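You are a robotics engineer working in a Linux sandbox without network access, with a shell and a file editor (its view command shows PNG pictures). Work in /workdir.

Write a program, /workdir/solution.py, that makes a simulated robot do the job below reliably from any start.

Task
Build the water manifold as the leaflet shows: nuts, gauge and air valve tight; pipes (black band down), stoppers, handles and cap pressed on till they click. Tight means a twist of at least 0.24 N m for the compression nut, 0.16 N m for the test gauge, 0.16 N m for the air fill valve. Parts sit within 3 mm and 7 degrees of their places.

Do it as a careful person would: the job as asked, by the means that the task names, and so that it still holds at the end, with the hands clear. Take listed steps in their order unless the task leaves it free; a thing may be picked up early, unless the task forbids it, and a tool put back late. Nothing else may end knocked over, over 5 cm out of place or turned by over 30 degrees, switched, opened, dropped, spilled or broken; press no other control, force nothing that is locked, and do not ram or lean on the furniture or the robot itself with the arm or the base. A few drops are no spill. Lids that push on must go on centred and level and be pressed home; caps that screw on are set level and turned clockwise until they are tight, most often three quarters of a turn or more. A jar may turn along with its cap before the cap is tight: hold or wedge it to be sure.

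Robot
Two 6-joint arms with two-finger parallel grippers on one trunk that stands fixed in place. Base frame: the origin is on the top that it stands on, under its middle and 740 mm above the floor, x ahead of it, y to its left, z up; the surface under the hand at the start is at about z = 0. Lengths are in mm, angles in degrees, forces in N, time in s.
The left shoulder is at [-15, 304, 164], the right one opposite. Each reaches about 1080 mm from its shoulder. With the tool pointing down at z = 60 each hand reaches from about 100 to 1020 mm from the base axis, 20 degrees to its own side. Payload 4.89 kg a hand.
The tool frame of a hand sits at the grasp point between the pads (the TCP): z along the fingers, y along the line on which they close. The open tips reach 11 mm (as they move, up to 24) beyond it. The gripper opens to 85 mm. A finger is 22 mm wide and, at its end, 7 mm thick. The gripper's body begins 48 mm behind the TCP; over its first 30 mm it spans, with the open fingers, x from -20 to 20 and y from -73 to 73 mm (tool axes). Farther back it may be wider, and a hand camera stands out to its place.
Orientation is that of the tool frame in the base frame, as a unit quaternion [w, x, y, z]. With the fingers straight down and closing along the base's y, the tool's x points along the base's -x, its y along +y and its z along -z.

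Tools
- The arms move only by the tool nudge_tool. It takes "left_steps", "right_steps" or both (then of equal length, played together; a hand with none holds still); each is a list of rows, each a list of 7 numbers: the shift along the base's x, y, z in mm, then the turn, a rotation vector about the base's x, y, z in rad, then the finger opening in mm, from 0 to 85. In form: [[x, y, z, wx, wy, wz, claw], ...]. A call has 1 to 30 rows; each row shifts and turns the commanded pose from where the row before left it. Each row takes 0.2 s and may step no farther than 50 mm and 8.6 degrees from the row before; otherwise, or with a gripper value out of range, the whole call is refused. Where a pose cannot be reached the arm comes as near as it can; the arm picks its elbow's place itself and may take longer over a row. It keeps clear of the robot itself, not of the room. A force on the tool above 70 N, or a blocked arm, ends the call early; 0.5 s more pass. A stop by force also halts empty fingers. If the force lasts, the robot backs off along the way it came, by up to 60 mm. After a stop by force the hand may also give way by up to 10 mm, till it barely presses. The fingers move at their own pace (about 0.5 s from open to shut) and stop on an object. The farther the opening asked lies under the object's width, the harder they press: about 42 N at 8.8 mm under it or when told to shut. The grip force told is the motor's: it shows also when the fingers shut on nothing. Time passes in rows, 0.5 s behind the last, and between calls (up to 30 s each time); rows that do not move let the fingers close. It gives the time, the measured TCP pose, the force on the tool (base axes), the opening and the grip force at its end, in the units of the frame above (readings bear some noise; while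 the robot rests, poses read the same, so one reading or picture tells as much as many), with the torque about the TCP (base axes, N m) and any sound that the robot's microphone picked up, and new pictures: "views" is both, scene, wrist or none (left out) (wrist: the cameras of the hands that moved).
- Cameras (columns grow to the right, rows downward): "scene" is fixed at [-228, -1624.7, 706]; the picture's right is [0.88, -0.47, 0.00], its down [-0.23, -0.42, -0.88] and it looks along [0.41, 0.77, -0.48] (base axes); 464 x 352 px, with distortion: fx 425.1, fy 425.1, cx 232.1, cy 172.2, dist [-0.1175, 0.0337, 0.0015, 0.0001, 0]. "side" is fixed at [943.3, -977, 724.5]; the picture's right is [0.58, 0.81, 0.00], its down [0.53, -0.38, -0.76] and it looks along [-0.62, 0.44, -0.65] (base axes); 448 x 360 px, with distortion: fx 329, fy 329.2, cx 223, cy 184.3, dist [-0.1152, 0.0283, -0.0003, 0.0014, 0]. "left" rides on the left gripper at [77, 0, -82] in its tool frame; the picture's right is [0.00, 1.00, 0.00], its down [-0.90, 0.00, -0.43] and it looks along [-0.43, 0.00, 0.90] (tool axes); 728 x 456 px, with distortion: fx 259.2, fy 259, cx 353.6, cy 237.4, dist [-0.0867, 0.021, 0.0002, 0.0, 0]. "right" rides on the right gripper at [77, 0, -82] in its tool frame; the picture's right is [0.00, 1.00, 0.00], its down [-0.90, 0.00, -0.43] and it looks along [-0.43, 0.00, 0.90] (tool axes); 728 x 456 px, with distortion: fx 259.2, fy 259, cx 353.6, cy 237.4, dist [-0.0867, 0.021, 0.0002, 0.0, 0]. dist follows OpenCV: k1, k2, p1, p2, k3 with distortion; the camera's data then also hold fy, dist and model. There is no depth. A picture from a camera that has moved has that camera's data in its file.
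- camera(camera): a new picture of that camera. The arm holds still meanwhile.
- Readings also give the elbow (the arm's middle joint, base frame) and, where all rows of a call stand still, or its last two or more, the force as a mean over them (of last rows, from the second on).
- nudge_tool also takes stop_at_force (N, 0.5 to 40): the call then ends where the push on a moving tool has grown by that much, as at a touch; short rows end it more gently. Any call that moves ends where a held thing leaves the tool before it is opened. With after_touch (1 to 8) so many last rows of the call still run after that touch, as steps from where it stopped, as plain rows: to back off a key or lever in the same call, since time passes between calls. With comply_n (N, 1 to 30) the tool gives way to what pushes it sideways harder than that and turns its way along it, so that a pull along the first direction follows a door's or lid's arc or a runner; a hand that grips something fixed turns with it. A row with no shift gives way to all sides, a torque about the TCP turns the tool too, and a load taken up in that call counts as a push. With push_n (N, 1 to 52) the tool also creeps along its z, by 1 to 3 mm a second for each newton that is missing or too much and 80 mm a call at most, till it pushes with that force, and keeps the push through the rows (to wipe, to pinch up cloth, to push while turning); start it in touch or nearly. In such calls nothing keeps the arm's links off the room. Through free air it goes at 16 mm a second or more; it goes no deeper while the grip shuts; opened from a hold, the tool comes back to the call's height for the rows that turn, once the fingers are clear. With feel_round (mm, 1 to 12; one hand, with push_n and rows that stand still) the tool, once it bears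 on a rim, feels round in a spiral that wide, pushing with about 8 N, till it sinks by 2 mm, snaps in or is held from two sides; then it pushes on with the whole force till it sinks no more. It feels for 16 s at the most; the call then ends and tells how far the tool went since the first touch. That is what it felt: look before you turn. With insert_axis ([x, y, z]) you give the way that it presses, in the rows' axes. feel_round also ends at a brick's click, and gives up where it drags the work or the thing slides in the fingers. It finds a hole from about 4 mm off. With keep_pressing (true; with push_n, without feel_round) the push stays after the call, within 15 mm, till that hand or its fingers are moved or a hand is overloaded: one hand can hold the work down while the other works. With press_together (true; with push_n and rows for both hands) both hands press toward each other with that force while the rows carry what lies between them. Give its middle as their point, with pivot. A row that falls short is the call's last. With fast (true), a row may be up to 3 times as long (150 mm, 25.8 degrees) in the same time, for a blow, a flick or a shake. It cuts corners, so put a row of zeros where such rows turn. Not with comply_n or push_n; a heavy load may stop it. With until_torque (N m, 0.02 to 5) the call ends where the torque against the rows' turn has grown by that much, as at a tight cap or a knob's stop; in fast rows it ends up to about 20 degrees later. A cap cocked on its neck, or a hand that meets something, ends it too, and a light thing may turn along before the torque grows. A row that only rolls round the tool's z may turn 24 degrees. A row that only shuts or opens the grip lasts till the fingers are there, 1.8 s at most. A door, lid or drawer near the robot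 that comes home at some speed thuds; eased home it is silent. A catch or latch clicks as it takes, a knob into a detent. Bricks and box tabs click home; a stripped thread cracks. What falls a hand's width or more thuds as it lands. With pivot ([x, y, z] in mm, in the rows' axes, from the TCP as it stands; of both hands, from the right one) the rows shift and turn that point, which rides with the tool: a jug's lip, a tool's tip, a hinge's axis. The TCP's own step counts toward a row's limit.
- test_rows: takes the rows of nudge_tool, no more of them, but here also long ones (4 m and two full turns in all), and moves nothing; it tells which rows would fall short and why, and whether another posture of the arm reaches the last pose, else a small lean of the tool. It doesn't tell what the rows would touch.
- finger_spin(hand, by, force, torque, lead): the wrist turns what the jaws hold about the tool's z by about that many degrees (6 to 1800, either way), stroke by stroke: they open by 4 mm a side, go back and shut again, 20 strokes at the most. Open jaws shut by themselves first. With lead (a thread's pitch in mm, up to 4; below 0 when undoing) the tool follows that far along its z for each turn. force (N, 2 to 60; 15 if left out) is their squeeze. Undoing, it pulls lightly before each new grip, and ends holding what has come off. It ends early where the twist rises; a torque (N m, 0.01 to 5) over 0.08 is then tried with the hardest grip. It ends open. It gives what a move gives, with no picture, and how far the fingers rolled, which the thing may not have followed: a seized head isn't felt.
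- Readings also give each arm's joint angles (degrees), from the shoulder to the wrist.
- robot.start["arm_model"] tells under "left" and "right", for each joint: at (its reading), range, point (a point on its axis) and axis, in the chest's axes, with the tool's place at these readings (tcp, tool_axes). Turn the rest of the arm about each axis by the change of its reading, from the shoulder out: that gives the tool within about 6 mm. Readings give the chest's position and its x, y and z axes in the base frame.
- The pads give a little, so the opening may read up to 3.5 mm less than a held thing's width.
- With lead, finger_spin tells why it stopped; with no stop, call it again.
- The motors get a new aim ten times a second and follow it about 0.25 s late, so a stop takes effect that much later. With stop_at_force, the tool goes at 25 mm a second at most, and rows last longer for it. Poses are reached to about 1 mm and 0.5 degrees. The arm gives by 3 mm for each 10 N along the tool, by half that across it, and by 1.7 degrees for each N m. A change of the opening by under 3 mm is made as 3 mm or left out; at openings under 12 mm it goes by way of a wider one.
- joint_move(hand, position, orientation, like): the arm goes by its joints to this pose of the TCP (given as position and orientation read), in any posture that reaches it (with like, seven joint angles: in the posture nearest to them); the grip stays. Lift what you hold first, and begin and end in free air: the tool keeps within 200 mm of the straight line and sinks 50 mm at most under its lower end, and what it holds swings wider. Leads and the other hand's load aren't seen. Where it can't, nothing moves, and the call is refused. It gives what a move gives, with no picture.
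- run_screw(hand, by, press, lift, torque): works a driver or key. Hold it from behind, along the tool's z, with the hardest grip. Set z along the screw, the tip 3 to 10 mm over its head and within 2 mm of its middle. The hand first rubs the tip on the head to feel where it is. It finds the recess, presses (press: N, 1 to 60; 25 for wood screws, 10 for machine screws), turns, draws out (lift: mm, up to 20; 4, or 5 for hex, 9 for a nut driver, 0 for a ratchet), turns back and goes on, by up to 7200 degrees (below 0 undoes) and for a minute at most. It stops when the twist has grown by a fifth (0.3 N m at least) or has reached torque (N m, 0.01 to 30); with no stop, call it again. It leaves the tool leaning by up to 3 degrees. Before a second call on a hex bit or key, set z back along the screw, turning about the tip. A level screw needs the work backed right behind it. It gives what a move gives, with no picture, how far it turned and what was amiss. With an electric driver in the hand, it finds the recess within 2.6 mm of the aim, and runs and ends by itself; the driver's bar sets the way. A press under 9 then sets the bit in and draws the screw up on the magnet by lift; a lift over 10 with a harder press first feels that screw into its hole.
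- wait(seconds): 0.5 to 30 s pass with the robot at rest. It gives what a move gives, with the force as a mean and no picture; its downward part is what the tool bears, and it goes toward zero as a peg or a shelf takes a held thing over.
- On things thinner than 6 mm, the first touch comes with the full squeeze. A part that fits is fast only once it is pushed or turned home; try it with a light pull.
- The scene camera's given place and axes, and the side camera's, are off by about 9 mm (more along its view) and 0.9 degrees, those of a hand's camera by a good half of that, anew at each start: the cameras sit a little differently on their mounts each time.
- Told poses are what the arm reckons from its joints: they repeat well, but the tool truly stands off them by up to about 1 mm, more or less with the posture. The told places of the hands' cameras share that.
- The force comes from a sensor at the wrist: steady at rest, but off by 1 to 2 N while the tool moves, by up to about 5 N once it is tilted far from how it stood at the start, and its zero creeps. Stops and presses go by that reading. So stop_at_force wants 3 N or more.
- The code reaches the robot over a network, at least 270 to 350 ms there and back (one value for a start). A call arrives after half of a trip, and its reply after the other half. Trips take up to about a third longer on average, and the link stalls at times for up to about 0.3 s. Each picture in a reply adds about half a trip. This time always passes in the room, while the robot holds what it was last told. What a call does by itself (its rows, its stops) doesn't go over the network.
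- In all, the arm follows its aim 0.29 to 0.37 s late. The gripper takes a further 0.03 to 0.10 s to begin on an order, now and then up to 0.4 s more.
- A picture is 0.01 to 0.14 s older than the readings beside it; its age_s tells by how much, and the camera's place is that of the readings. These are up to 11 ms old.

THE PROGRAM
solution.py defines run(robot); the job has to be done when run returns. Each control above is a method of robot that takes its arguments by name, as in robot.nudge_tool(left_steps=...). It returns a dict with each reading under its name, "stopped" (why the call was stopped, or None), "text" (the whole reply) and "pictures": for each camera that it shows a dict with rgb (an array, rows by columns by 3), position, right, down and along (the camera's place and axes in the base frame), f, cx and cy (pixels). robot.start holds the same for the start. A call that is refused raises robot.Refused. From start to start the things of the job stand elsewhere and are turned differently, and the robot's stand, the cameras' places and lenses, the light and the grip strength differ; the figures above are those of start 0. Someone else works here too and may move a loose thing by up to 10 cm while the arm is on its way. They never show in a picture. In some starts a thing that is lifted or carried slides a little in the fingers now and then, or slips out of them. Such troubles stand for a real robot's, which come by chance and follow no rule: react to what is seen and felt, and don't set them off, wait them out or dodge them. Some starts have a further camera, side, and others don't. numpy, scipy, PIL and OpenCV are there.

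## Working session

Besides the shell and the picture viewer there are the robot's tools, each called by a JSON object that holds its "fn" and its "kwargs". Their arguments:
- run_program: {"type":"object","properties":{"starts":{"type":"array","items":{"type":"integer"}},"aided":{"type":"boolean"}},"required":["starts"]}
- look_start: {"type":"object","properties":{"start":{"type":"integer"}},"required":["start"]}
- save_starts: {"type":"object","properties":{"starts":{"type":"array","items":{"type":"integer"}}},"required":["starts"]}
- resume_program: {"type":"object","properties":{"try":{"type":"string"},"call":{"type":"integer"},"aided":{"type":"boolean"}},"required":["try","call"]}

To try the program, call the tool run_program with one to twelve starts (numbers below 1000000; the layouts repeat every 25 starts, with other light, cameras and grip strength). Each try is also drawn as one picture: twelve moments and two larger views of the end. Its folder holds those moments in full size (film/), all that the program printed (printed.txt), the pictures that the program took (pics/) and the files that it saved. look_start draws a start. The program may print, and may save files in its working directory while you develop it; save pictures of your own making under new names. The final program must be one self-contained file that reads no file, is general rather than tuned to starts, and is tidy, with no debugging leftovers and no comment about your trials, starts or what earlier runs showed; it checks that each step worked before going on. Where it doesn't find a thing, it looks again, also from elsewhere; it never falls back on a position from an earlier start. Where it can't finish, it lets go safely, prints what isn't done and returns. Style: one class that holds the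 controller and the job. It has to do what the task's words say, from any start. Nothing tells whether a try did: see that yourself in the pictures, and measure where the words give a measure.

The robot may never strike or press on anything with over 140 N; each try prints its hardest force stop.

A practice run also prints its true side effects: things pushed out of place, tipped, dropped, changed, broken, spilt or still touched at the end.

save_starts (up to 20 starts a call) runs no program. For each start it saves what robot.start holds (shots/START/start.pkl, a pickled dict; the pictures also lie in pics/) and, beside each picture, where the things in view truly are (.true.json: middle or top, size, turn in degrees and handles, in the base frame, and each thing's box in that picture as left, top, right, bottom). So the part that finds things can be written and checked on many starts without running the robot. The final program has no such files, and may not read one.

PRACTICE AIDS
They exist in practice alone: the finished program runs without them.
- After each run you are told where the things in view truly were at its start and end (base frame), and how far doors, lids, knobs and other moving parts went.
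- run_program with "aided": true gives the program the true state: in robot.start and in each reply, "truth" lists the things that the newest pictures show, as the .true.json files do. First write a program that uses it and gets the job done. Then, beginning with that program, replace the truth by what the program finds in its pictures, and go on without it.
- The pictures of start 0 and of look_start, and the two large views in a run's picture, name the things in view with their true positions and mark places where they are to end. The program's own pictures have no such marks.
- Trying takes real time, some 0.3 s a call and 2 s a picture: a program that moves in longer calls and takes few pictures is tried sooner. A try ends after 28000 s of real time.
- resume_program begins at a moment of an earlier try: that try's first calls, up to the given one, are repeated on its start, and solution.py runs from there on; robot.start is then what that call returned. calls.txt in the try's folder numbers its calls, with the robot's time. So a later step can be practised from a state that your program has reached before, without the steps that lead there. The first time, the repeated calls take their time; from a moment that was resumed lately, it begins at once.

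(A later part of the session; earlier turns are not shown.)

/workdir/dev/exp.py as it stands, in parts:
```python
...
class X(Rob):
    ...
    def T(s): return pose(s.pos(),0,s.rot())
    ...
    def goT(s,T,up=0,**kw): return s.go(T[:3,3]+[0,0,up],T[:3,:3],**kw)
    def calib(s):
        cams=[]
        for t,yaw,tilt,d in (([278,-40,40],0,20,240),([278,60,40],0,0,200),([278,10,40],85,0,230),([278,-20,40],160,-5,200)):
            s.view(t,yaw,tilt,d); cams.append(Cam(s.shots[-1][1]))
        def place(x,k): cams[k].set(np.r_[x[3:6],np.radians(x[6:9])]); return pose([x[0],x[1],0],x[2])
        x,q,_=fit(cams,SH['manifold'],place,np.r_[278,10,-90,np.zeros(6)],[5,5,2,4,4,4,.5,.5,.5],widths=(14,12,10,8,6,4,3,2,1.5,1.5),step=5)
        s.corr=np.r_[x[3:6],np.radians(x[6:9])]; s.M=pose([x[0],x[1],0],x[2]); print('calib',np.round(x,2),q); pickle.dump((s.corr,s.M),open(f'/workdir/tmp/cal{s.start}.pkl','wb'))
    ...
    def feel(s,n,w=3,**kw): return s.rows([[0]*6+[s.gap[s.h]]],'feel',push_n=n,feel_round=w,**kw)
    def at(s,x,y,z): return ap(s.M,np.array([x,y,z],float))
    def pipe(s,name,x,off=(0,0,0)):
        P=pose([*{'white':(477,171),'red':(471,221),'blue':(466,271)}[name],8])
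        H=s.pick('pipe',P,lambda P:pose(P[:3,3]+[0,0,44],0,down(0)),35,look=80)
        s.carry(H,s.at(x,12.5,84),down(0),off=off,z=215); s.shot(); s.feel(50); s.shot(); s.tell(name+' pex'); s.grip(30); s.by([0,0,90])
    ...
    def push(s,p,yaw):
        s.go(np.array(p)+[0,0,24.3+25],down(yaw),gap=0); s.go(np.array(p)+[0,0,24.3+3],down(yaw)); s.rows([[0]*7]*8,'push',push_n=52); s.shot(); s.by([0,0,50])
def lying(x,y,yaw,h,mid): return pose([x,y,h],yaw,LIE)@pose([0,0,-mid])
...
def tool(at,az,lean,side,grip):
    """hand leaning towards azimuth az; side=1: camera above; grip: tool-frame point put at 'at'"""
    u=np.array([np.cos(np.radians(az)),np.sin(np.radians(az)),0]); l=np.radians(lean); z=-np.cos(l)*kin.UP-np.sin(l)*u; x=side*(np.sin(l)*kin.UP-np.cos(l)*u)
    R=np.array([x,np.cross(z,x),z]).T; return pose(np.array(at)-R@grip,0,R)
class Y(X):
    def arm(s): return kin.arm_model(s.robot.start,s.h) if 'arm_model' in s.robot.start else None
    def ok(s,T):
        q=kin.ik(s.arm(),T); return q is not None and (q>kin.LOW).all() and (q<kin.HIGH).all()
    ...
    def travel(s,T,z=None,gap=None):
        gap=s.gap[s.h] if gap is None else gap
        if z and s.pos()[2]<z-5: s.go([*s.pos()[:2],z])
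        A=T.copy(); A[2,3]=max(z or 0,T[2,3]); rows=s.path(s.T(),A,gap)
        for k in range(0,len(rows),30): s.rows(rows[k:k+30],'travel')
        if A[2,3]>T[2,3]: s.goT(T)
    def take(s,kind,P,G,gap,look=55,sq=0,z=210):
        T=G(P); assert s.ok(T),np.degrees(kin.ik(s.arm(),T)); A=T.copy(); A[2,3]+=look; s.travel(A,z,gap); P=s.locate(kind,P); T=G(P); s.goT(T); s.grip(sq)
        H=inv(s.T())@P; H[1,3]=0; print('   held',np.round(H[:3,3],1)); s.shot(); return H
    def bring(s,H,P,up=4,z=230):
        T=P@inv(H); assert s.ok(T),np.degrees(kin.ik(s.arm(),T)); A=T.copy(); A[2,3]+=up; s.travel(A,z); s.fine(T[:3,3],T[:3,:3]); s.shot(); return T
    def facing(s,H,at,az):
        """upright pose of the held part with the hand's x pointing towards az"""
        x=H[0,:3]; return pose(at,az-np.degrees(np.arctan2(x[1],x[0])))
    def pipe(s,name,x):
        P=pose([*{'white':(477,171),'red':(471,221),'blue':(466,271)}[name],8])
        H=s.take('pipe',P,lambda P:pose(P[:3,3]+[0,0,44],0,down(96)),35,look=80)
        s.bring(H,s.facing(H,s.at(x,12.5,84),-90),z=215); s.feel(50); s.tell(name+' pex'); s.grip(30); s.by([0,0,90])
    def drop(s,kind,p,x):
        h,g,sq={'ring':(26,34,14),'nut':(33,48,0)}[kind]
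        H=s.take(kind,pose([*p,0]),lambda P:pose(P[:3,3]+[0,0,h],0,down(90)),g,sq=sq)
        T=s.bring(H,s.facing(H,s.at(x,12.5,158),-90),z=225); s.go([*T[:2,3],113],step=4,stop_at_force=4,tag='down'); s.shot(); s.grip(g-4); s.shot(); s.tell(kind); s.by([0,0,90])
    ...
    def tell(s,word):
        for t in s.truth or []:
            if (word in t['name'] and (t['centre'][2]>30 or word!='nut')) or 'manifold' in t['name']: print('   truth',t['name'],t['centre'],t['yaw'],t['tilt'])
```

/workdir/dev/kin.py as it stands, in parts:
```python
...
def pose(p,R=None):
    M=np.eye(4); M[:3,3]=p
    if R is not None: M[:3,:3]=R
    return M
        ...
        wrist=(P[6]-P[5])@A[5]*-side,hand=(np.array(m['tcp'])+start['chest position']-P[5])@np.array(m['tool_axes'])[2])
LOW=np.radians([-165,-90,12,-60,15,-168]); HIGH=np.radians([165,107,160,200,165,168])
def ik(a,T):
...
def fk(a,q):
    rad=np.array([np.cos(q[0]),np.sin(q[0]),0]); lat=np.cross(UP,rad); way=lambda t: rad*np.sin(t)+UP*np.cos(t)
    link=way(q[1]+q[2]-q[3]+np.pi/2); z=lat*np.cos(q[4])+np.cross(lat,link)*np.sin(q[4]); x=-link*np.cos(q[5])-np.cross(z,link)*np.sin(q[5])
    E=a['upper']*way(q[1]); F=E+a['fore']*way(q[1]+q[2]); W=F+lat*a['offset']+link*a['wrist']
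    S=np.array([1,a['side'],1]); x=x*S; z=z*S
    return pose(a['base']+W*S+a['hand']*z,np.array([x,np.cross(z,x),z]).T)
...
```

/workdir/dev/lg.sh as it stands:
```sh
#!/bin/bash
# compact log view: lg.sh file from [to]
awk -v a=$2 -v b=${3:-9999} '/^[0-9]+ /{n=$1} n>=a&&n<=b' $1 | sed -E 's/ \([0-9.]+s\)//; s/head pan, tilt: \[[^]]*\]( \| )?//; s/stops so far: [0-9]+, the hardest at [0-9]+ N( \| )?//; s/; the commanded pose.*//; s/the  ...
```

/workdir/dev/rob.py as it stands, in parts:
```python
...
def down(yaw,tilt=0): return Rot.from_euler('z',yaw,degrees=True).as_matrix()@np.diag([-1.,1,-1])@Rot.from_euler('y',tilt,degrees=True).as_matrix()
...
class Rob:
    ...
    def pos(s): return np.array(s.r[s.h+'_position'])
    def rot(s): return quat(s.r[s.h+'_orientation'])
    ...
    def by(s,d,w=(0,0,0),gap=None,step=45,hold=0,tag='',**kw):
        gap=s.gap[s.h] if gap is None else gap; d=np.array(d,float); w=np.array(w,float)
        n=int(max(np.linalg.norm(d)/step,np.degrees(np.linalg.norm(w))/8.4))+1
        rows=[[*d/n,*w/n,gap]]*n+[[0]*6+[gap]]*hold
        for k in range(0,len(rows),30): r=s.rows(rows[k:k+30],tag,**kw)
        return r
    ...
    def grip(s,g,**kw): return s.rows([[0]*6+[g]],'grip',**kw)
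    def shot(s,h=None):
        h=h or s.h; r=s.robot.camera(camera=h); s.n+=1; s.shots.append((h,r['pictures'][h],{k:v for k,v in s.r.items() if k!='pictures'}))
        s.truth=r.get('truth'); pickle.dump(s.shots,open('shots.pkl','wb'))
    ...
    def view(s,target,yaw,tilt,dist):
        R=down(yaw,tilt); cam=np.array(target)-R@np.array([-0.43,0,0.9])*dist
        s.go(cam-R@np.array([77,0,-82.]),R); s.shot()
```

View /workdir/tmp/a.png

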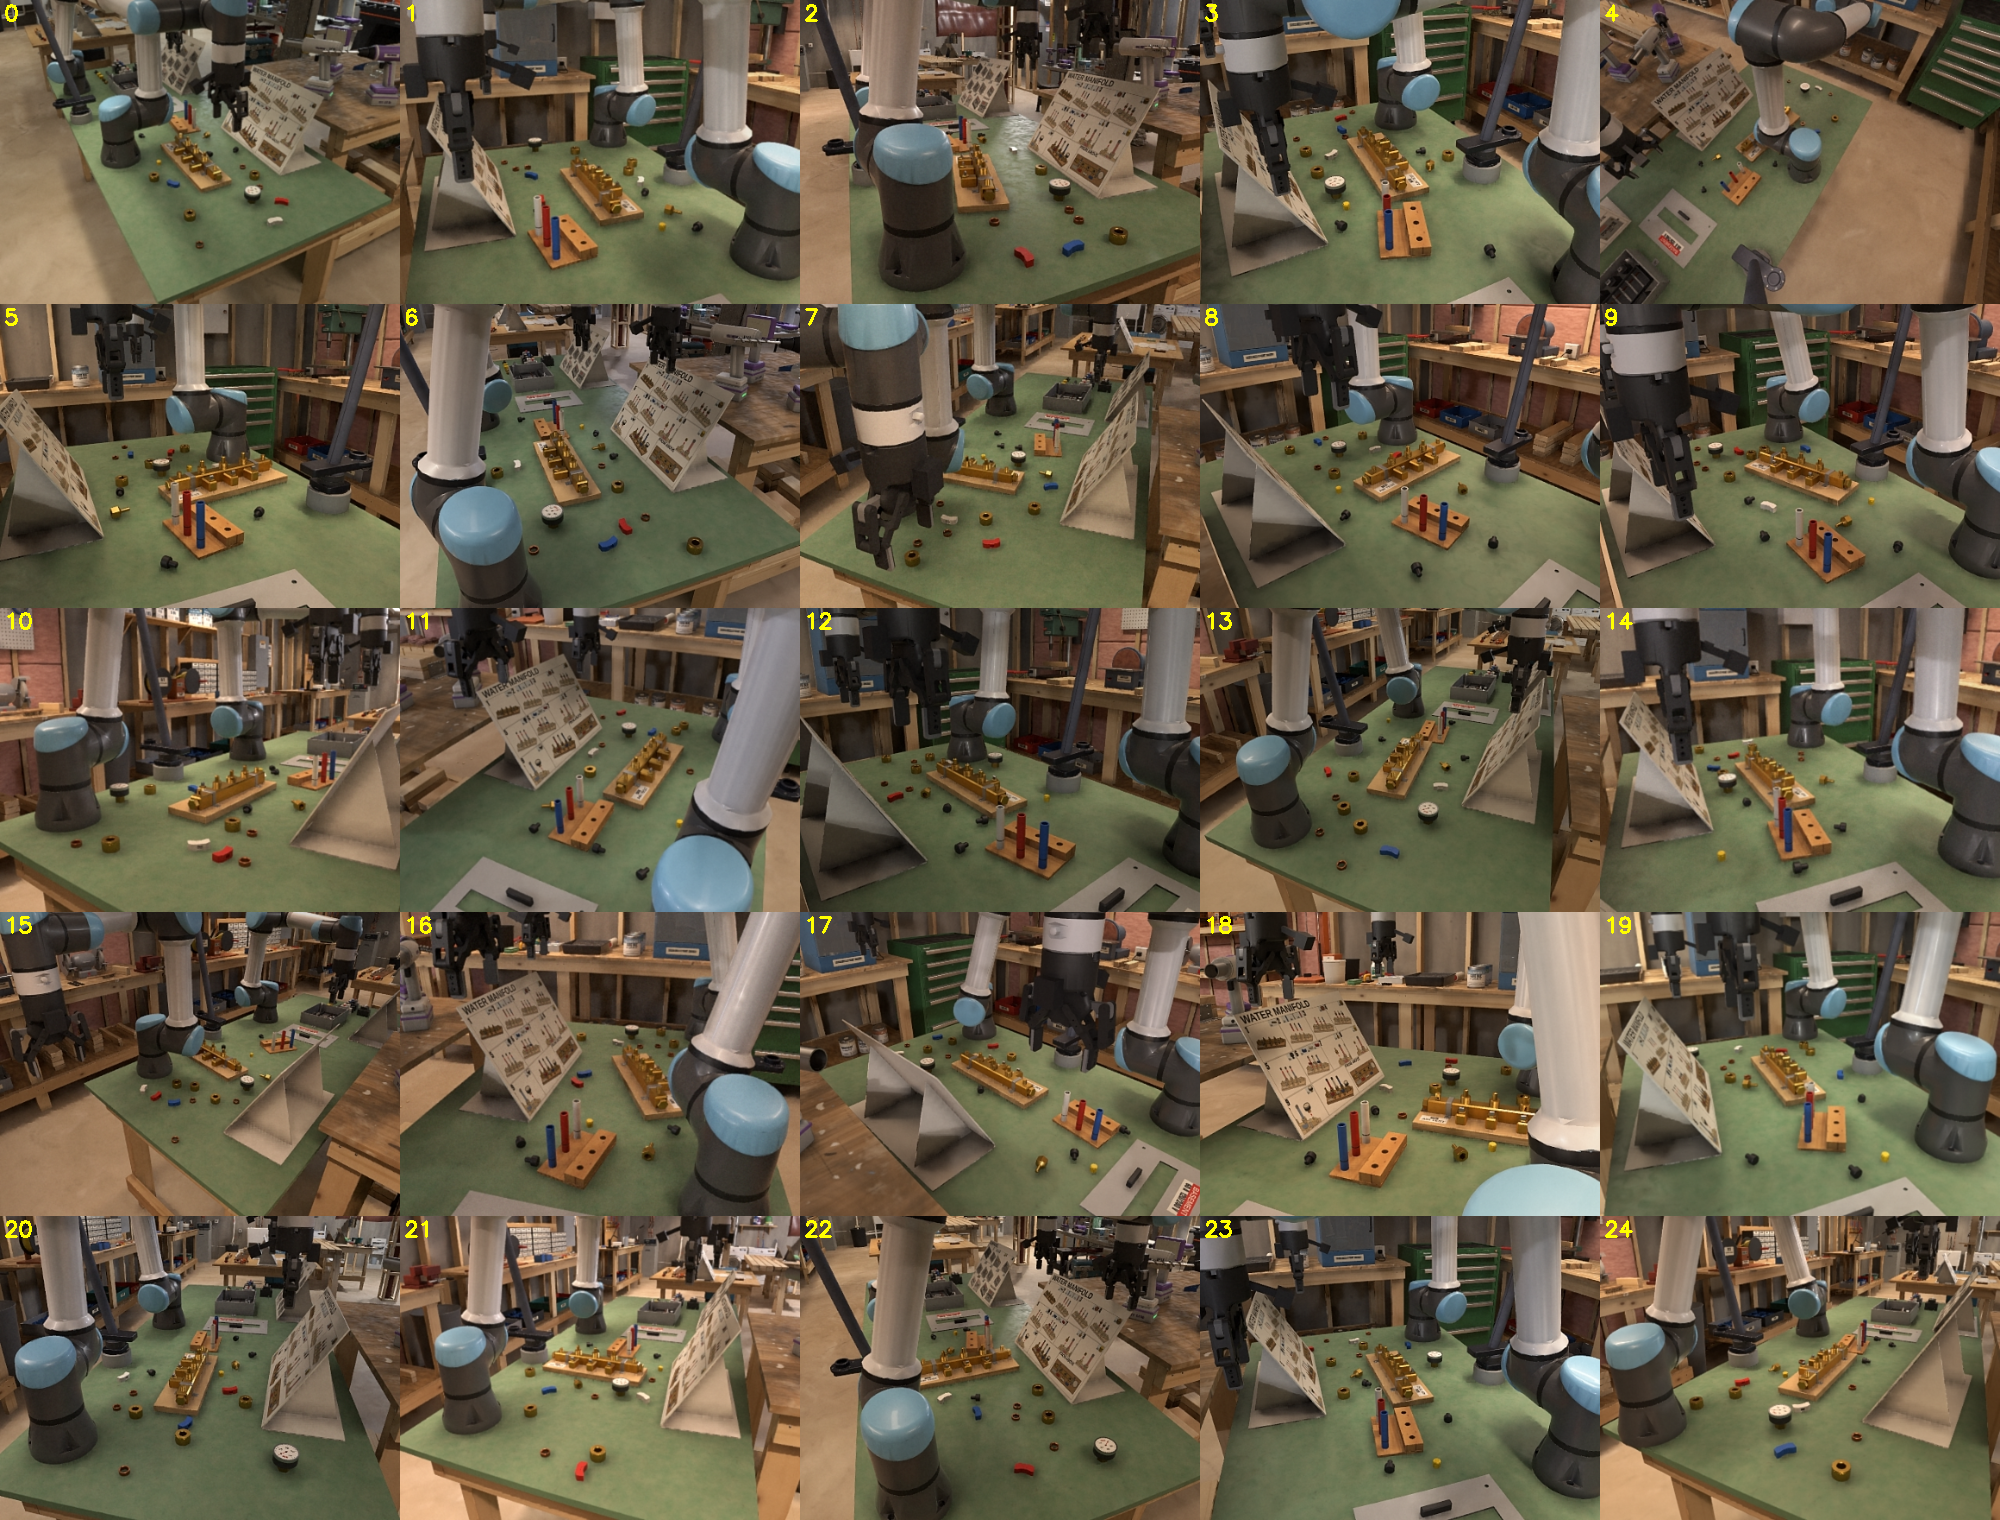

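```bash
cd /workdir; sed -i 's/160,200,165,168/160,225,165,170/; s/-60,15,-168/-60,15,-170/' dev/kin.py; cat >> dev/exp.py <<'E'
class Z(Y):
    """tracks the commanded pose"""
    cmd=None
    def C(s):
        if s.cmd is None: s.cmd={}
        if s.h not in s.cmd: s.cmd[s.h]=s.T()
        return s.cmd[s.h]
    def rows(s,rows,tag='',**kw):
        C=s.C().copy(); pv=C[:3,:3].T@np.array(kw.get('pivot',[0,0,0]),float)
        r=Y.rows(s,rows,tag,**kw)
        for w in rows:
            p=ap(C,pv)+w[:3]; C[:3,:3]=Rot.from_rotvec(w[3:6]).as_matrix()@C[:3,:3]; C[:3,3]=p-C[:3,:3]@pv
        if r['stopped'] or 'push_n' in kw or 'out of reach' in r['text']: C=s.T()
        else: print('   err',np.round(s.pos()-C[:3,3],1),np.round(np.degrees(Rot.from_matrix(s.rot()@C[:3,:3].T).as_rotvec()),2))
        s.cmd[s.h]=C; return r
    def go(s,p,R=None,**kw):
        C=s.C(); return s.by(np.array(p)-C[:3,3],np.zeros(3) if R is None else Rot.from_matrix(R@C[:3,:3].T).as_rotvec(),**kw)
    def path(s,T0,T,gap): return Y.path(s,s.C(),T,gap)
    def fine(s,p,R): pass
    def strokes(s,C,az0,sweep,lean,side,grip,count,gap,sq,word,tq=0.3,pitch=1.5,rate=8.4):
        C=np.array(C,float); grip=np.array(grip,float); T=tool(C,az0,lean,side,grip); A=T.copy(); A[:3,3]-=T[:3,2]*50
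        s.travel(A,230,gap); s.goT(T,step=5,stop_at_force=6); s.shot(); s.tell(word); s.grip(sq); n=int(np.ceil(sweep/rate))
        for i in range(count):
            R0=s.rot(); pv=lambda:list(map(float,s.C()[:3,:3]@grip))
            r=s.rows([[0,0,-pitch*sweep/360/n,0,0,-np.radians(sweep)/n,sq]]*n,'turn',pivot=pv(),until_torque=tq)
            print('   turned',round(np.degrees(Rot.from_matrix(R0@s.rot().T).as_rotvec()[2]),1))
            if i%6==0 or r['stopped']: s.shot(); s.tell(word)
            if r['stopped']: break
            s.rows([[0]*6+[gap]]+[[0,0,0,0,0,np.radians(sweep)/n,gap]]*n+[[0]*6+[gap],[0]*6+[sq]],'back',pivot=pv())
        s.grip(gap); s.go(tool(C-[0,0,pitch*sweep/360*i],az0,lean,side,grip)[:3,3],T[:3,:3]); s.grip(0)
        for i in range(8):
            r=s.rows([[0,0,0,0,0,-0.012,0]]*3,'more',pivot=pv())
        s.shot(); s.tell(word); s.grip(gap)
E
cat > solution.py <<'E'
import sys; sys.path.insert(0,'/workdir/dev')
from exp import *
def run(robot):
    n=int(os.getcwd().split('start')[-1]); sys.stdout=open('log.txt','w',buffering=1); k=n//25
    b=Z(robot,'left'); b.start=n; b.go([420,560,330],down(0)); b.h='right'; b.go([400,-144,290],down(0))
    if k==0:
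        out=[]
        def probe(tag,A,T):
            if not b.ok(A): print(tag,'no ik'); return
            a=b.arm(); q0=kin.ik(a,b.T()); q1=kin.ik(a,A); P=[kin.fk(a,q0+(q1-q0)*t) for t in np.linspace(0,1,9)]+[T]
            rows=[[*map(float,B[:3,3]-A[:3,3]),*map(float,Rot.from_matrix(B[:3,:3]@A[:3,:3].T).as_rotvec()),45] for A,B in zip(P,P[1:])]
            t=robot.test_rows(**{b.h+'_steps':rows})['text']; m=re.findall(r'row (\d+): ([^;]*); short by ([\d.]+)',t); print(tag,m[:1]); out.append((tag,b.h,A,T,m,{k:v for k,v in b.r.items() if k!='pictures'})); pickle.dump(out,open('probe.pkl','wb'))
        for z in (30,100,200,300):
            for yaw in (0,90,150):
                probe(('mast',z,yaw),pose([300,0,z],0,down(yaw)),pose([0,0,z],0,down(yaw)))
            probe(('mastside',z),pose([30,-180,z],0,down(90)),pose([30,0,z],0,down(90)))
        for z in (20,70,170):
            for lean in (30,45,60):
                for y in (0,80,160): probe(('lean',z,lean,y),tool([480,y,z],180,lean,-1,[0,0,0]),tool([100,y,z],180,lean,-1,[0,0,0]))
        for lean in (30,40,50,60):
            for daz in (-45,-20,0,20,45):
                for side in (1,-1):
                    u=np.array([np.cos(.5),np.sin(.5),0]); probe(('own',lean,daz,side),tool([60,-420,8]+u*260,28+daz,lean,side,[0,0,18]),tool([60,-420,8]+u*70,28+daz,lean,side,[0,0,18]))
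        b.travel(pose([350,-750,330],0,down(-30))); b.h='left'; b.travel(pose([380,150,330],0,down(-30)))
        for lean in (0,20,40):
            for side in (1,-1):
                probe(('other',lean,side),tool([200,-120,8],100,lean,side,[0,0,18]),tool([100,-350,8],100,lean,side,[0,0,18]))
                probe(('other2',lean,side),tool([330,-300,8],60,lean,side,[0,0,18]),tool([130,-400,8],60,lean,side,[0,0,18]))
        b.go([380,150,250],down(0))
        for d in [[0,0,-20]]*3+[[1,0,0]]*3+[[0,1,0]]*3+[[-1,0,0],[0,-1,0]]*2+[[.3,0,0]]*3+[[0,0,3],[0,0,-3]]*3+[[30,0,0],[-30,0,0]]*2: b.by(d,tag=str(d))
        return
    if k!=3: b.calib()
    if k==1:
        b.pipe('white',0); P=lying(453.5,62.5,17-90,10.1,13.5)
        if P[0,2]>0: P=lying(453.5,62.5,17+90,10.1,13.5)
        G=lambda P:tool(ap(P,np.array([0,0,20.5])),np.degrees(np.arctan2(P[1,2],P[0,2])),45,1,[-3,0,16])
        H=b.take('stopper',P,G,34); b.by([0,0,200]); T=b.bring(H,b.facing(H,b.at(0,12.5,158),-60),z=260); b.tell('stopper')
        b.feel(45,insert_axis=[0,0,-1]); b.shot(); b.tell('stopper')
        b.grip(34); b.by(-T[:3,2]*30+[0,0,40]); b.shot(); b.tell('stopper'); b.travel(pose(b.at(0,12.5,260),0,down(0))); b.push(b.at(0,12.5,176),0); b.shot(); b.tell('stopper')
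    if k==2:
        b.pipe('white',0); b.pipe('red',-65); b.pipe('blue',65); b.drop('ring',(420,-244),0); b.drop('nut',(130,-91),0)
        b.strokes(b.at(0,12.5,79),20,40,45,1,[-2,0,17],40,39,26,'nut',pitch=1.8,rate=7)
    if k==3:
        b.travel(pose([400,-500,300],0,down(0))); b.h='left'; b.travel(pose([400,200,300],0,down(0))); b.calib()
        P=lying(145.3,183.6,-142.8,11.7,14); az=lambda P:np.degrees(np.arctan2(P[1,2],P[0,2]))
        G=lambda P:tool(ap(P,np.array([0,0,9.])),az(P),0,1 if b.ok(tool(P[:3,3],az(P),0,1,[0,0,15])) else -1,[0,0,15])
        H=b.take('valve',P,G,40); Q=lying(340,260,90,11.7,14)
        if Q[0,2]<0: Q=lying(340,260,-90,11.7,14)
        Q=pose([340,280,0],-70)@pose([-340,-260,0])@Q
        b.bring(H,Q,z=200); b.by([0,0,-8],step=1.5,stop_at_force=3); b.grip(36); b.by([0,0,60])
        H=b.take('valve',Q,lambda P:tool(ap(P,np.array([0,0,10.])),az(P),45,1,[-2,0,16]),40,z=100); b.by([0,0,120])
        b.bring(H,b.facing(H,[370,60,0],90),up=5,z=170); b.by([0,0,-9],step=1.5,stop_at_force=3); P=b.T()@H; b.grip(38); b.by([0,0,60]); b.shot()
        P=pose([*P[:2,3],0],np.degrees(np.arctan2(P[1,0],P[0,0])))
        def G(P): a=np.degrees(np.arctan2(P[1,0],P[0,0]))+90; return pose(P[:3,3]+[0,0,28],0,down((a+30)%60-30))
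        H=b.take('valve',P,G,40,z=100); b.bring(H,b.facing(H,b.at(-130,12.5,63),180),z=170); b.feel(8); b.shot(); z=b.pos()[2]; b.grip(36); b.shot(); b.by([0,0,60]); b.shot()
        b.strokes(b.at(-130,12.5,z-20),60,120,0,1,[0,0,20],14,36,20,'valve',tq=0.22,pitch=1,rate=15); b.by([0,0,80]); b.shot()
        H=b.take('cap',pose([205,240.3,0]),lambda P:pose(P[:3,3]+[0,0,28],0,down(0)),30); b.bring(H,b.facing(H,b.at(-130,12.5,101),180),z=170); b.feel(45); b.shot(); b.grip(28); b.by([0,0,50]); b.shot()
        b.view(b.at(-130,12.5,80),0,-15,130)
    if k==4:
        H=b.take('gauge',pose([358,-413.5,0]),lambda P:pose(P[:3,3]+[0,0,48],0,down(0)),75,look=80)
        b.bring(H,b.facing(H,b.at(135,12.5,62),180),z=200); b.feel(8); b.shot(); z=b.pos()[2]; b.grip(62); b.by([0,0,60])
        b.strokes(b.at(135,12.5,z-16),60,120,0,1,[0,0,16],12,60,47,'gauge',tq=0.22,pitch=1,rate=15); b.by([0,0,80]); b.shot()
E
python3 -c "import solution"
```

```text
(no output)
```

{"fn": "run_program", "kwargs": {"starts": [1,26,51,76,101]}}

```text
start 1: the program ran to its end; ended at 76 s after 117 calls; force stops 0; side effects: none; picture: runs/009_start1/film.png
truly, at the start (base frame, mm): water manifold middle [278.0, 10.0, 42.0], turned -90.0 degrees; compression ring middle [486.0, -316.0, 5.0], turned -98.0 degrees; compression ring middle [420.0, -244.0, 5.0], turned -83.0 degrees; compression ring middle [459.0, -243.0, 5.0], turned 112.0 degrees; red pex pipe middle [471.0, 221.0, 53.0], turned -83.0 degrees; compression nut middle [130.0, -91.0, 11.0], turned -138.0 degrees; pipe stopper middle [160.0, 71.0, 11.0], turned 48.0 degrees; red valve handle middle [436.0, 11.0, 7.0], turned -97.0 degrees; white pex pipe middle [477.0, 171.0, 53.0], turned -83.0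 degrees; compression nut middle [86.0, -153.0, 11.0], turned 15.0 degrees; pipe stopper middle [136.0, 276.0, 11.0], turned 22.0 degrees; white valve handle middle [128.0, -12.0, 7.0], turned 59.0 degrees; blue pex pipe middle [466.0, 271.0, 53.0], turned -83.0 degrees; compression nut middle [227.0, -336.0, 11.0], turned -5.0 degrees; pipe stopper middle [454.0, 63.0, 11.0], turned 17.0 degrees; blue valve handle middle [423.0, -166.0, 7.0], turned 127.0 degrees
truly, at the end (base frame, mm): water manifold middle [278.0, 10.0, 42.0], turned -90.0 degrees; compression ring middle [486.0, -316.0, 5.0], turned -98.0 degrees; compression ring middle [420.0, -244.0, 5.0], turned -83.0 degrees; compression ring middle [459.0, -243.0, 5.0], turned 112.0 degrees; red pex pipe middle [471.0, 221.0, 53.0], turned -83.0 degrees; compression nut middle [130.0, -91.0, 11.0], turned -138.0 degrees; pipe stopper middle [160.0, 71.0, 11.0], turned 48.0 degrees; red valve handle middle [436.0, 11.0, 7.0], turned -97.0 degrees; white pex pipe middle [477.0, 171.0, 53.0], turned -83.0 degrees; compression nut middle [86.0, -153.0, 11.0], turned 15.0 degrees; pipe stopper middle [136.0, 276.0, 11.0], turned 22.0 degrees; white valve handle middle [128.0, -12.0, 7.0], turned 59.0 degrees; blue pex pipe middle [466.0, 271.0, 53.0], turned -83.0 degrees; compression nut middle [227.0, -336.0, 11.0], turned -5.0 degrees; pipe stopper middle [454.0, 63.0, 11.0], turned 17.0 degrees; blue valve handle middle [423.0, -166.0, 7.0], turned 127.0 degrees

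start 26: the program ran to its end; ended at 93 s after 47 calls; force stops 0; side effects: none; picture: runs/009_start26/film.png
truly, at the start (base frame, mm): water manifold middle [278.0, 10.0, 42.0], turned -90.0 degrees; compression ring middle [486.0, -316.0, 5.0], turned -98.0 degrees; compression ring middle [420.0, -244.0, 5.0], turned -83.0 degrees; compression ring middle [459.0, -243.0, 5.0], turned 112.0 degrees; red pex pipe middle [471.0, 221.0, 53.0], turned -83.0 degrees; compression nut middle [130.0, -91.0, 11.0], turned -138.0 degrees; pipe stopper middle [160.0, 71.0, 11.0], turned 48.0 degrees; red valve handle middle [436.0, 11.0, 7.0], turned -97.0 degrees; white pex pipe middle [477.0, 171.0, 53.0], turned -83.0 degrees; compression nut middle [86.0, -153.0, 11.0], turned 15.0 degrees; pipe stopper middle [136.0, 276.0, 11.0], turned 22.0 degrees; white valve handle middle [128.0, -12.0, 7.0], turned 59.0 degrees; blue pex pipe middle [466.0, 271.0, 53.0], turned -83.0 degrees; compression nut middle [227.0, -336.0, 11.0], turned -5.0 degrees; pipe stopper middle [454.0, 63.0, 11.0], turned 17.0 degrees; blue valve handle middle [423.0, -166.0, 7.0], turned 127.0 degrees
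truly, at the end (base frame, mm): water manifold middle [277.0, 10.0, 42.0], turned -90.0 degrees; compression ring middle [486.0, -316.0, 5.0], turned -98.0 degrees; compression ring middle [420.0, -244.0, 5.0], turned -83.0 degrees; compression ring middle [459.0, -243.0, 5.0], turned 112.0 degrees; red pex pipe middle [471.0, 221.0, 53.0], turned -83.0 degrees; compression nut middle [130.0, -91.0, 11.0], turned -138.0 degrees; pipe stopper middle [160.0, 71.0, 11.0], turned 48.0 degrees; red valve handle middle [436.0, 11.0, 7.0], turned -97.0 degrees; white pex pipe middle [290.0, 10.0, 113.0], turned -90.0 degrees; compression nut middle [86.0, -153.0, 11.0], turned 15.0 degrees; pipe stopper middle [136.0, 276.0, 11.0], turned 22.0 degrees; white valve handle middle [128.0, -12.0, 7.0], turned 59.0 degrees; blue pex pipe middle [465.0, 271.0, 53.0], turned -84.0 degrees; compression nut middle [227.0, -336.0, 11.0], turned -5.0 degrees; pipe stopper middle [454.0, 63.0, 11.0], turned 17.0 degrees; blue valve handle middle [423.0, -166.0, 7.0], turned 127.0 degrees

start 51: the program ran to its end; ended at 368 s after 168 calls; force stops 0; side effects: none; picture: runs/009_start51/film.png
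truly, at the start (base frame, mm): water manifold middle [278.0, 10.0, 42.0], turned -90.0 degrees; compression ring middle [486.0, -316.0, 5.0], turned -98.0 degrees; compression ring middle [420.0, -244.0, 5.0], turned -83.0 degrees; compression ring middle [459.0, -243.0, 5.0], turned 112.0 degrees; red pex pipe middle [471.0, 221.0, 53.0], turned -83.0 degrees; compression nut middle [130.0, -91.0, 11.0], turned -138.0 degrees; pipe stopper middle [160.0, 71.0, 11.0], turned 48.0 degrees; red valve handle middle [436.0, 11.0, 7.0], turned -97.0 degrees; white pex pipe middle [477.0, 172.0, 53.0], turned -83.0 degrees; compression nut middle [86.0, -153.0, 11.0], turned 15.0 degrees; pipe stopper middle [135.0, 276.0, 11.0], turned 22.0 degrees; white valve handle middle [128.0, -12.0, 7.0], turned 59.0 degrees; blue pex pipe middle [466.0, 271.0, 53.0], turned -83.0 degrees; compression nut middle [227.0, -336.0, 11.0], turned -5.0 degrees; pipe stopper middle [454.0, 63.0, 11.0], turned 18.0 degrees; blue valve handle middle [423.0, -165.0, 7.0], turned 127.0 degrees
truly, at the end (base frame, mm): water manifold middle [278.0, 10.0, 42.0], turned -90.0 degrees; compression ring middle [486.0, -316.0, 5.0], turned -98.0 degrees; compression ring middle [291.0, 11.0, 72.0], turned -91.0 degrees; compression ring middle [457.0, -243.0, 5.0], turned 112.0 degrees; red pex pipe middle [290.0, 75.0, 113.0], turned -90.0 degrees; compression nut middle [290.0, 10.0, 70.0], turned -1.0 degrees; pipe stopper middle [160.0, 71.0, 11.0], turned 48.0 degrees; red valve handle middle [436.0, 11.0, 7.0], turned -97.0 degrees; white pex pipe middle [290.0, 10.0, 114.0], turned -89.0 degrees; compression nut middle [86.0, -153.0, 11.0], turned 15.0 degrees; pipe stopper middle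 [135.0, 276.0, 11.0], turned 22.0 degrees; white valve handle middle [128.0, -12.0, 7.0], turned 59.0 degrees; blue pex pipe middle [290.0, -55.0, 113.0], turned -90.0 degrees; compression nut middle [227.0, -336.0, 11.0], turned -5.0 degrees; pipe stopper middle [454.0, 63.0, 11.0], turned 18.0 degrees; blue valve handle middle [423.0, -165.0, 7.0], turned 127.0 degrees

start 76: the program crashed; ended at 180 s after 100 calls; force stops 0; side effects: none; picture: runs/009_start76/film.png
truly, at the start (base frame, mm): water manifold middle [278.0, 10.0, 42.0], turned -90.0 degrees; compression ring middle [486.0, -316.0, 5.0], turned -98.0 degrees; compression ring middle [420.0, -244.0, 5.0], turned -83.0 degrees; compression ring middle [459.0, -243.0, 5.0], turned 112.0 degrees; red pex pipe middle [471.0, 221.0, 53.0], turned -83.0 degrees; compression nut middle [130.0, -91.0, 11.0], turned -138.0 degrees; pipe stopper middle [160.0, 71.0, 11.0], turned 48.0 degrees; red valve handle middle [436.0, 11.0, 7.0], turned -97.0 degrees; white pex pipe middle [477.0, 172.0, 53.0], turned -83.0 degrees; compression nut middle [86.0, -153.0, 11.0], turned 15.0 degrees; pipe stopper middle [135.0, 276.0, 11.0], turned 22.0 degrees; white valve handle middle [128.0, -12.0, 7.0], turned 59.0 degrees; blue pex pipe middle [466.0, 271.0, 53.0], turned -83.0 degrees; compression nut middle [227.0, -336.0, 11.0], turned -5.0 degrees; pipe stopper middle [454.0, 63.0, 11.0], turned 18.0 degrees; blue valve handle middle [423.0, -165.0, 7.0], turned 127.0 degrees
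truly, at the end (base frame, mm): water manifold middle [278.0, 10.0, 42.0], turned -90.0 degrees; compression ring middle [486.0, -316.0, 5.0], turned -98.0 degrees; compression ring middle [420.0, -244.0, 5.0], turned -83.0 degrees; compression ring middle [459.0, -243.0, 5.0], turned 112.0 degrees; red pex pipe middle [471.0, 221.0, 53.0], turned -83.0 degrees; compression nut middle [130.0, -91.0, 11.0], turned -138.0 degrees; pipe stopper middle [160.0, 71.0, 11.0], turned 48.0 degrees; red valve handle middle [436.0, 11.0, 7.0], turned -97.0 degrees; white pex pipe middle [477.0, 172.0, 53.0], turned -83.0 degrees; compression nut middle [86.0, -153.0, 11.0], turned 15.0 degrees; pipe stopper middle [135.0, 276.0, 11.0], turned 22.0 degrees; white valve handle middle [128.0, -12.0, 7.0], turned 59.0 degrees; blue pex pipe middle [466.0, 271.0, 53.0], turned -83.0 degrees; compression nut middle [227.0, -336.0, 11.0], turned -5.0 degrees; pipe stopper middle [454.0, 63.0, 11.0], turned 18.0 degrees; blue valve handle middle [423.0, -165.0, 7.0], turned 127.0 degrees
Traceback (most recent call last):
  File "solution.py", line 57, in run
    H=b.take('cap',pose([205,240.3,0]),lambda P:pose(P[:3,3]+[0,0,28],0,down(0)),30); b.bring(H,b.facing(H,b.at(-130,12.5,101),180),z=170); b.feel(45); b.shot(); b.grip(28); b.by([0,0,50]); b.shot()
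  File "/workdir/dev/exp.py", line 74, in take
    T=G(P); assert s.ok(T),np.degrees(kin.ik(s.arm(),T)); A=T.copy(); A[2,3]+=look; s.travel(A,z,gap); P=s.locate(kind,P); T=G(P); s.goT(T); s.grip(sq)
                   ~~~~^^^
AssertionError: [ 15.64972977 -27.2913771  161.14205607 133.85067897  90.
  15.64972977]

start 101: the program ran to its end; ended at 141 s after 66 calls; force stops 0; side effects: none; picture: runs/009_start101/film.png
truly, at the start (base frame, mm): water manifold middle [278.0, 10.0, 42.0], turned -90.0 degrees; compression ring middle [486.0, -316.0, 5.0], turned -98.0 degrees; compression ring middle [420.0, -244.0, 5.0], turned -83.0 degrees; compression ring middle [459.0, -243.0, 5.0], turned 112.0 degrees; red pex pipe middle [471.0, 221.0, 53.0], turned -83.0 degrees; compression nut middle [130.0, -91.0, 11.0], turned -138.0 degrees; pipe stopper middle [160.0, 71.0, 11.0], turned 48.0 degrees; red valve handle middle [436.0, 11.0, 7.0], turned -97.0 degrees; white pex pipe middle [477.0, 172.0, 53.0], turned -83.0 degrees; compression nut middle [86.0, -153.0, 11.0], turned 15.0 degrees; pipe stopper middle [135.0, 276.0, 11.0], turned 22.0 degrees; white valve handle middle [128.0, -12.0, 7.0], turned 59.0 degrees; blue pex pipe middle [466.0, 271.0, 53.0], turned -83.0 degrees; compression nut middle [227.0, -336.0, 11.0], turned -5.0 degrees; pipe stopper middle [454.0, 63.0, 11.0], turned 18.0 degrees; blue valve handle middle [423.0, -165.0, 7.0], turned 127.0 degrees
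truly, at the end (base frame, mm): water manifold middle [279.0, 11.0, 42.0], turned -92.0 degrees; compression ring middle [486.0, -316.0, 5.0], turned -98.0 degrees; compression ring middle [420.0, -244.0, 5.0], turned -83.0 degrees; compression ring middle [459.0, -243.0, 5.0], turned 112.0 degrees; red pex pipe middle [471.0, 221.0, 53.0], turned -83.0 degrees; compression nut middle [130.0, -91.0, 11.0], turned -138.0 degrees; pipe stopper middle [160.0, 71.0, 11.0], turned 48.0 degrees; red valve handle middle [436.0, 11.0, 7.0], turned -97.0 degrees; white pex pipe middle [477.0, 172.0, 53.0], turned -83.0 degrees; compression nut middle [86.0, -153.0, 11.0], turned 15.0 degrees; pipe stopper middle [135.0, 276.0, 11.0], turned 22.0 degrees; white valve handle middle [128.0, -12.0, 7.0], turned 59.0 degrees; blue pex pipe middle [466.0, 271.0, 53.0], turned -83.0 degrees; compression nut middle [227.0, -336.0, 11.0], turned -5.0 degrees; pipe stopper middle [454.0, 63.0, 11.0], turned 18.0 degrees; blue valve handle middle [423.0, -165.0, 7.0], turned 127.0 degrees
```

```bash
cd /workdir; grep "^('" runs/009_start1/log.txt | sed "s/the arm would meet //; s/[\"']//g; s/the robots //" | tr '\n' ' ' | cut -c1-5000; echo; grep -A1 -E "^[0-9]+ \[" runs/009_start1/log.txt | sed -E 's/^[0-9]+ (\[[^]]*\]).*/\1/; s/ +/ /g' | tr '\n' ' ' | sed 's/ err//g'; echo;  dev/lg.sh runs/009_start26/log.txt 26 | grep -vE "^   (M|err)" | head -30
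```

```text
(mast, 30, 0) [(9, body, 108.0)] (mast, 30, 90) [(9, body, 109.0)] (mast, 30, 150) [(9, body, 75.0)] (mastside, 30) [(8, body, 6.0)] (mast, 100, 0) [(9, body, 91.0)] (mast, 100, 90) [(9, body, 84.0)] (mast, 100, 150) [(9, body, 49.0)] (mastside, 100) [(9, body, 44.0)] (mast, 200, 0) [(9, body, 67.0)] (mast, 200, 90) [(9, body, 61.0)] (mast, 200, 150) [(9, body, 25.0)] (mastside, 200) [(9, body, 35.0)] (mast, 300, 0) [(9, body, 44.0)] (mast, 300, 90) [(9, body, 36.0)] (mast, 300, 150) [] (mastside, 300) [(9, body, 27.0)] (lean, 20, 30, 0) [(9, body, 70.0)] (lean, 20, 30, 80) [(9, body, 74.0)] (lean, 20, 30, 160) [(9, body, 61.0)] (lean, 20, 45, 0) [(9, body, 125.0)] (lean, 20, 45, 80) [(9, body, 141.0)] (lean, 20, 45, 160) [(9, body, 122.0)] (lean, 20, 60, 0) [(9, body, 183.0)] (lean, 20, 60, 80) [(9, body, 232.0)] (lean, 20, 60, 160) [(9, body, 192.0)] (lean, 70, 30, 0) [(9, body, 52.0)] (lean, 70, 30, 80) [(9, body, 59.0)] (lean, 70, 30, 160) [(9, body, 48.0)] (lean, 70, 45, 0) [(9, body, 113.0)] (lean, 70, 45, 80) [(9, body, 125.0)] (lean, 70, 45, 160) [(9, body, 108.0)] (lean, 70, 60, 0) [(9, body, 169.0)] (lean, 70, 60, 80) [(9, body, 186.0)] (lean, 70, 60, 160) [(9, body, 174.0)] (lean, 170, 30, 0) [(9, body, 28.0)] (lean, 170, 30, 80) [(9, body, 28.0)] (lean, 170, 30, 160) [(9, the other arm, 129.0)] (lean, 170, 45, 0) [(9, body, 89.0)] (lean, 170, 45, 80) [(9, body, 92.0)] (lean, 170, 45, 160) [(9, the other arm, 150.0)] (lean, 170, 60, 0) [(9, body, 145.0)] (lean, 170, 60, 80) [(9, body, 162.0)] (lean, 170, 60, 160) [(9, body, 189.0)] (own, 30, -45, 1) [(9, body, 97.0)] (own, 30, -45, -1) no ik (own, 30, -20, 1) [(9, body, 61.0)] (own, 30, -20, -1) no ik (own, 30, 0, 1) [(9, body, 42.0)] (own, 30, 0, -1) [(9, body, 36.0)] (own, 30, 20, 1) [(9, body,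 42.0)] (own, 30, 20, -1) [(9, body, 43.0)] (own, 30, 45, 1) [(9, body, 67.0)] (own, 30, 45, -1) [(9, body, 68.0)] (own, 40, -45, 1) [(9, body, 71.0)] (own, 40, -45, -1) no ik (own, 40, -20, 1) [(9, body, 30.0)] (own, 40, -20, -1) no ik (own, 40, 0, 1) [(9, body, 16.0)] (own, 40, 0, -1) [(9, body, 16.0)] (own, 40, 20, 1) [(9, body, 33.0)] (own, 40, 20, -1) [(9, body, 33.0)] (own, 40, 45, 1) [(9, body, 55.0)] (own, 40, 45, -1) [(9, body, 55.0)] (own, 50, -45, 1) [(9, body, 48.0)] (own, 50, -45, -1) no ik (own, 50, -20, 1) [(9, body, 24.0)] (own, 50, -20, -1) no ik (own, 50, 0, 1) [(9, body, 10.0)] (own, 50, 0, -1) [(9, body, 10.0)] (own, 50, 20, 1) [(9, body, 25.0)] (own, 50, 20, -1) [(9, body, 25.0)] (own, 50, 45, 1) [(9, body, 49.0)] (own, 50, 45, -1) [(9, body, 49.0)] (own, 60, -45, 1) [(9, body, 40.0)] (own, 60, -45, -1) no ik (own, 60, -20, 1) [(9, body, 16.0)] (own, 60, -20, -1) no ik (own, 60, 0, 1) [] (own, 60, 0, -1) no ik (own, 60, 20, 1) [(9, body, 16.0)] (own, 60, 20, -1) [(9, body, 16.0)] (own, 60, 45, 1) [(9, body, 39.0)] (own, 60, 45, -1) [(9, body, 40.0)] (other, 0, 1) [(9, the other arm, 170.0)] (other2, 0, 1) [(9, the other arm, 218.0)] (other, 0, -1) [(9, the other arm, 131.0)] (other2, 0, -1) [(9, the other arm, 197.0)] (other, 20, 1) [(9, the other arm, 123.0)] (other2, 20, 1) [(9, the other arm, 194.0)] (other, 20, -1) [(9, the other arm, 60.0)] (other2, 20, -1) [(9, the other arm, 162.0)] (other, 40, 1) [(9, the other arm, 39.0)] (other2, 40, 1) [(9, the other arm, 154.0)] (other, 40, -1) [(9, body, 29.0)] (other2, 40, -1) [(9, the other arm, 123.0)] 

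[0, 0, -20]  [ 0.3 -0.5 0.3] [ 0.11 0.23 -0.11] [0, 0, -20]  [ 0.1 -0.4 0.4] [ 0.11 0.23 -0.11] [0, 0, -20]  [ 0.1 -0.3 0.4] [ 0.11 0.23 -0.11] [1, 0, 0]  [0.3 0.3 0.3] [-0. 0.23 -0.11] [1, 0, 0]  [ 0.2 -0.3 0.2] [ 0.11 0.23 -0.11] [1, 0, 0]  [0.5 0.1 0.1] [-0. 0.23 -0.11] [0, 1, 0]  [ 0.5 -0.9 -0. ] [ 0.11 0.23 -0.11] [0, 1, 0]  [-0.3 -0.4 0.3] [-0. 0.23 -0.11] [0, 1, 0]  [ 0.3 -0.6 0.2] [-0. 0.23 -0.11] [-1, 0, 0]  [0.3 0.1 0.2] [ 0.11 0.23 -0.11] [0, -1, 0]  [-0.1 -0.1 0.2] [ 0.11 0.23 -0.11] [-1, 0, 0]  [ 0.1 0.5 -0. ] [ 0.11 0.23 -0.11] [0, -1, 0]  [ 0.5 -0.2 0.3] [ 0.11 0.23 -0.11] [0.3, 0, 0]  [ 0.2 -0.1 0.2] [ 0.11 0.23 -0.11] [0.3, 0, 0]  [-0.1 -0.1 0.2] [ 0.11 0.23 -0.11] [0.3, 0, 0]  [-0.4 -0.2 0.2] [ 0.11 0.23 -0.11] [0, 0, 3]  [-0.2 0. -0. ] [ 0.11 0.23 -0.11] [0, 0, -3]  [-0.4 -0.2 0.1] [ 0.11 0.23 -0.11] [0, 0, 3]  [-0.5 -0.1 -0. ] [ 0.11 0.23 -0.11] [0, 0, -3]  [-0.3 0. -0. ] [ 0.11 0.23 -0.11] [0, 0, 3]  [-0.4 0.1 -0. ] [ 0.11 0.23 -0.11] [0, 0, -3]  [-0.4 0. 0.5] [-0. 0.23 -0.11] [30, 0, 0]  [ 0.2 0.4 -0.4] [ 0.11 0.34 -0.11] [-30, 0, 0]  [-0. 0.2 -0.1] [ 0.11 0.11 -0.11] [30, 0, 0]  [0.2 0.3 0.3] [ 0.11 0.34 -0.11] [-30, 0, 0]  [ 0.1 0.5 -0. ] [ 0.11 0.11 -0.11] 
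26 travel 47.8 [438.7,58.5,211] F [-0.2,-1.7,2.6] T [0.11,0.28,0.14] g 33.6 0 
27  49.4 [438.8,57.9,79.5] F [0.3,-1.3,2.6] T [0.1,0.33,0.14] g 33.6 0 
   locate stopper [ 0.32  0.35 -0.04] 0.85
29  52.5 [446.8,62.7,57.2] F [0.3,-1.2,2.4] T [0.11,0.29,0.1] g 33.6 0 the right wrist leant on something,up to 81 N | hardest press of base,trunk or arm so far: 79 N | stops so far: 1 | stopped in row 2: the arm was blocked (hand
30 grip 54 [446.8,62.6,57.3] F [0.1,-1.5,2.2] T [0.14,0.24,0.13] g 0 52.1 hardest press of base,trunk or arm so far: 79 N | stops so far: 1
   held [-17.4   0.   48.3]
32  56.5 [446.5,62.9,256.7] F [0.4,-1.6,2.6] T [0.11,0.34,0.15] g 0 52.3 hardest press of base,trunk or arm so far: 79 N | stops so far: 1
33 travel 60.8 [313.5,-30.7,260.3] F [0.6,0.4,-1.3] T [0.13,0.12,0.12] g 0 52.3 hardest press of base,trunk or arm so far: 79 N | stops so far: 1
34  62.3 [313.4,-30.4,182.8] F [0.5,1,-0.7] T [0,0.07,0.18] g 0 52.5 hardest press of base,trunk or arm so far: 79 N | stops so far: 1
36 feel 76 [313.7,-30.1,103] F [0.8,0.7,-0.9] T [0.04,0.12,0.19] g 0 52.1 hardest press of base,trunk or arm so far: 79 N | stops so far: 1
38 grip 77.9 [313.7,-30.1,103] F [0.7,0.9,-0.9] T [0.02,0.11,0.19] g 34 0.1 hardest press of base,trunk or arm so far: 79 N | stops so far: 1
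39  79.4 [324.5,-49.2,163.1] F [0.7,0.3,-1.7] T [0.15,0.16,0.12] g 34 0.1 hardest press of base,trunk or arm so far: 79 N | stops so far: 1
41 travel 84.4 [288.8,8.9,260] F [0.5,0.1,-0.3] T [0.01,0.08,-0.02] g 34 0.1 hardest press of base,trunk or arm so far: 79 N | stops so far: 1
42  86.3 [288.7,9.1,224.5] F [0.5,-0.2,0.4] T [0.03,0.07,0.01] g 0 51.5 hardest press of base,trunk or arm so far: 79 N | stops so far: 1
43  87.6 [288.6,9.1,202.9] F [0.5,-0.1,-0.1] T [0.02,0.07,0.02] g 0 52.3 hardest press of base,trunk or arm so far: 79 N | stops so far: 1
44 push 90.2 [289.4,9.6,181.7] F [-6.2,-6,49.4] T [-0.12,0.24,-0.01] g 0 54.8 hardest press of base,trunk or arm so far: 79 N | stops so far: 1
46  92.3 [289.4,8.8,211.2] F [0.5,-0.2,0] T [0.04,0.08,-0.01] g 0 52.1 hardest press of base,trunk or arm so far: 79 N | stops so far: 1
```

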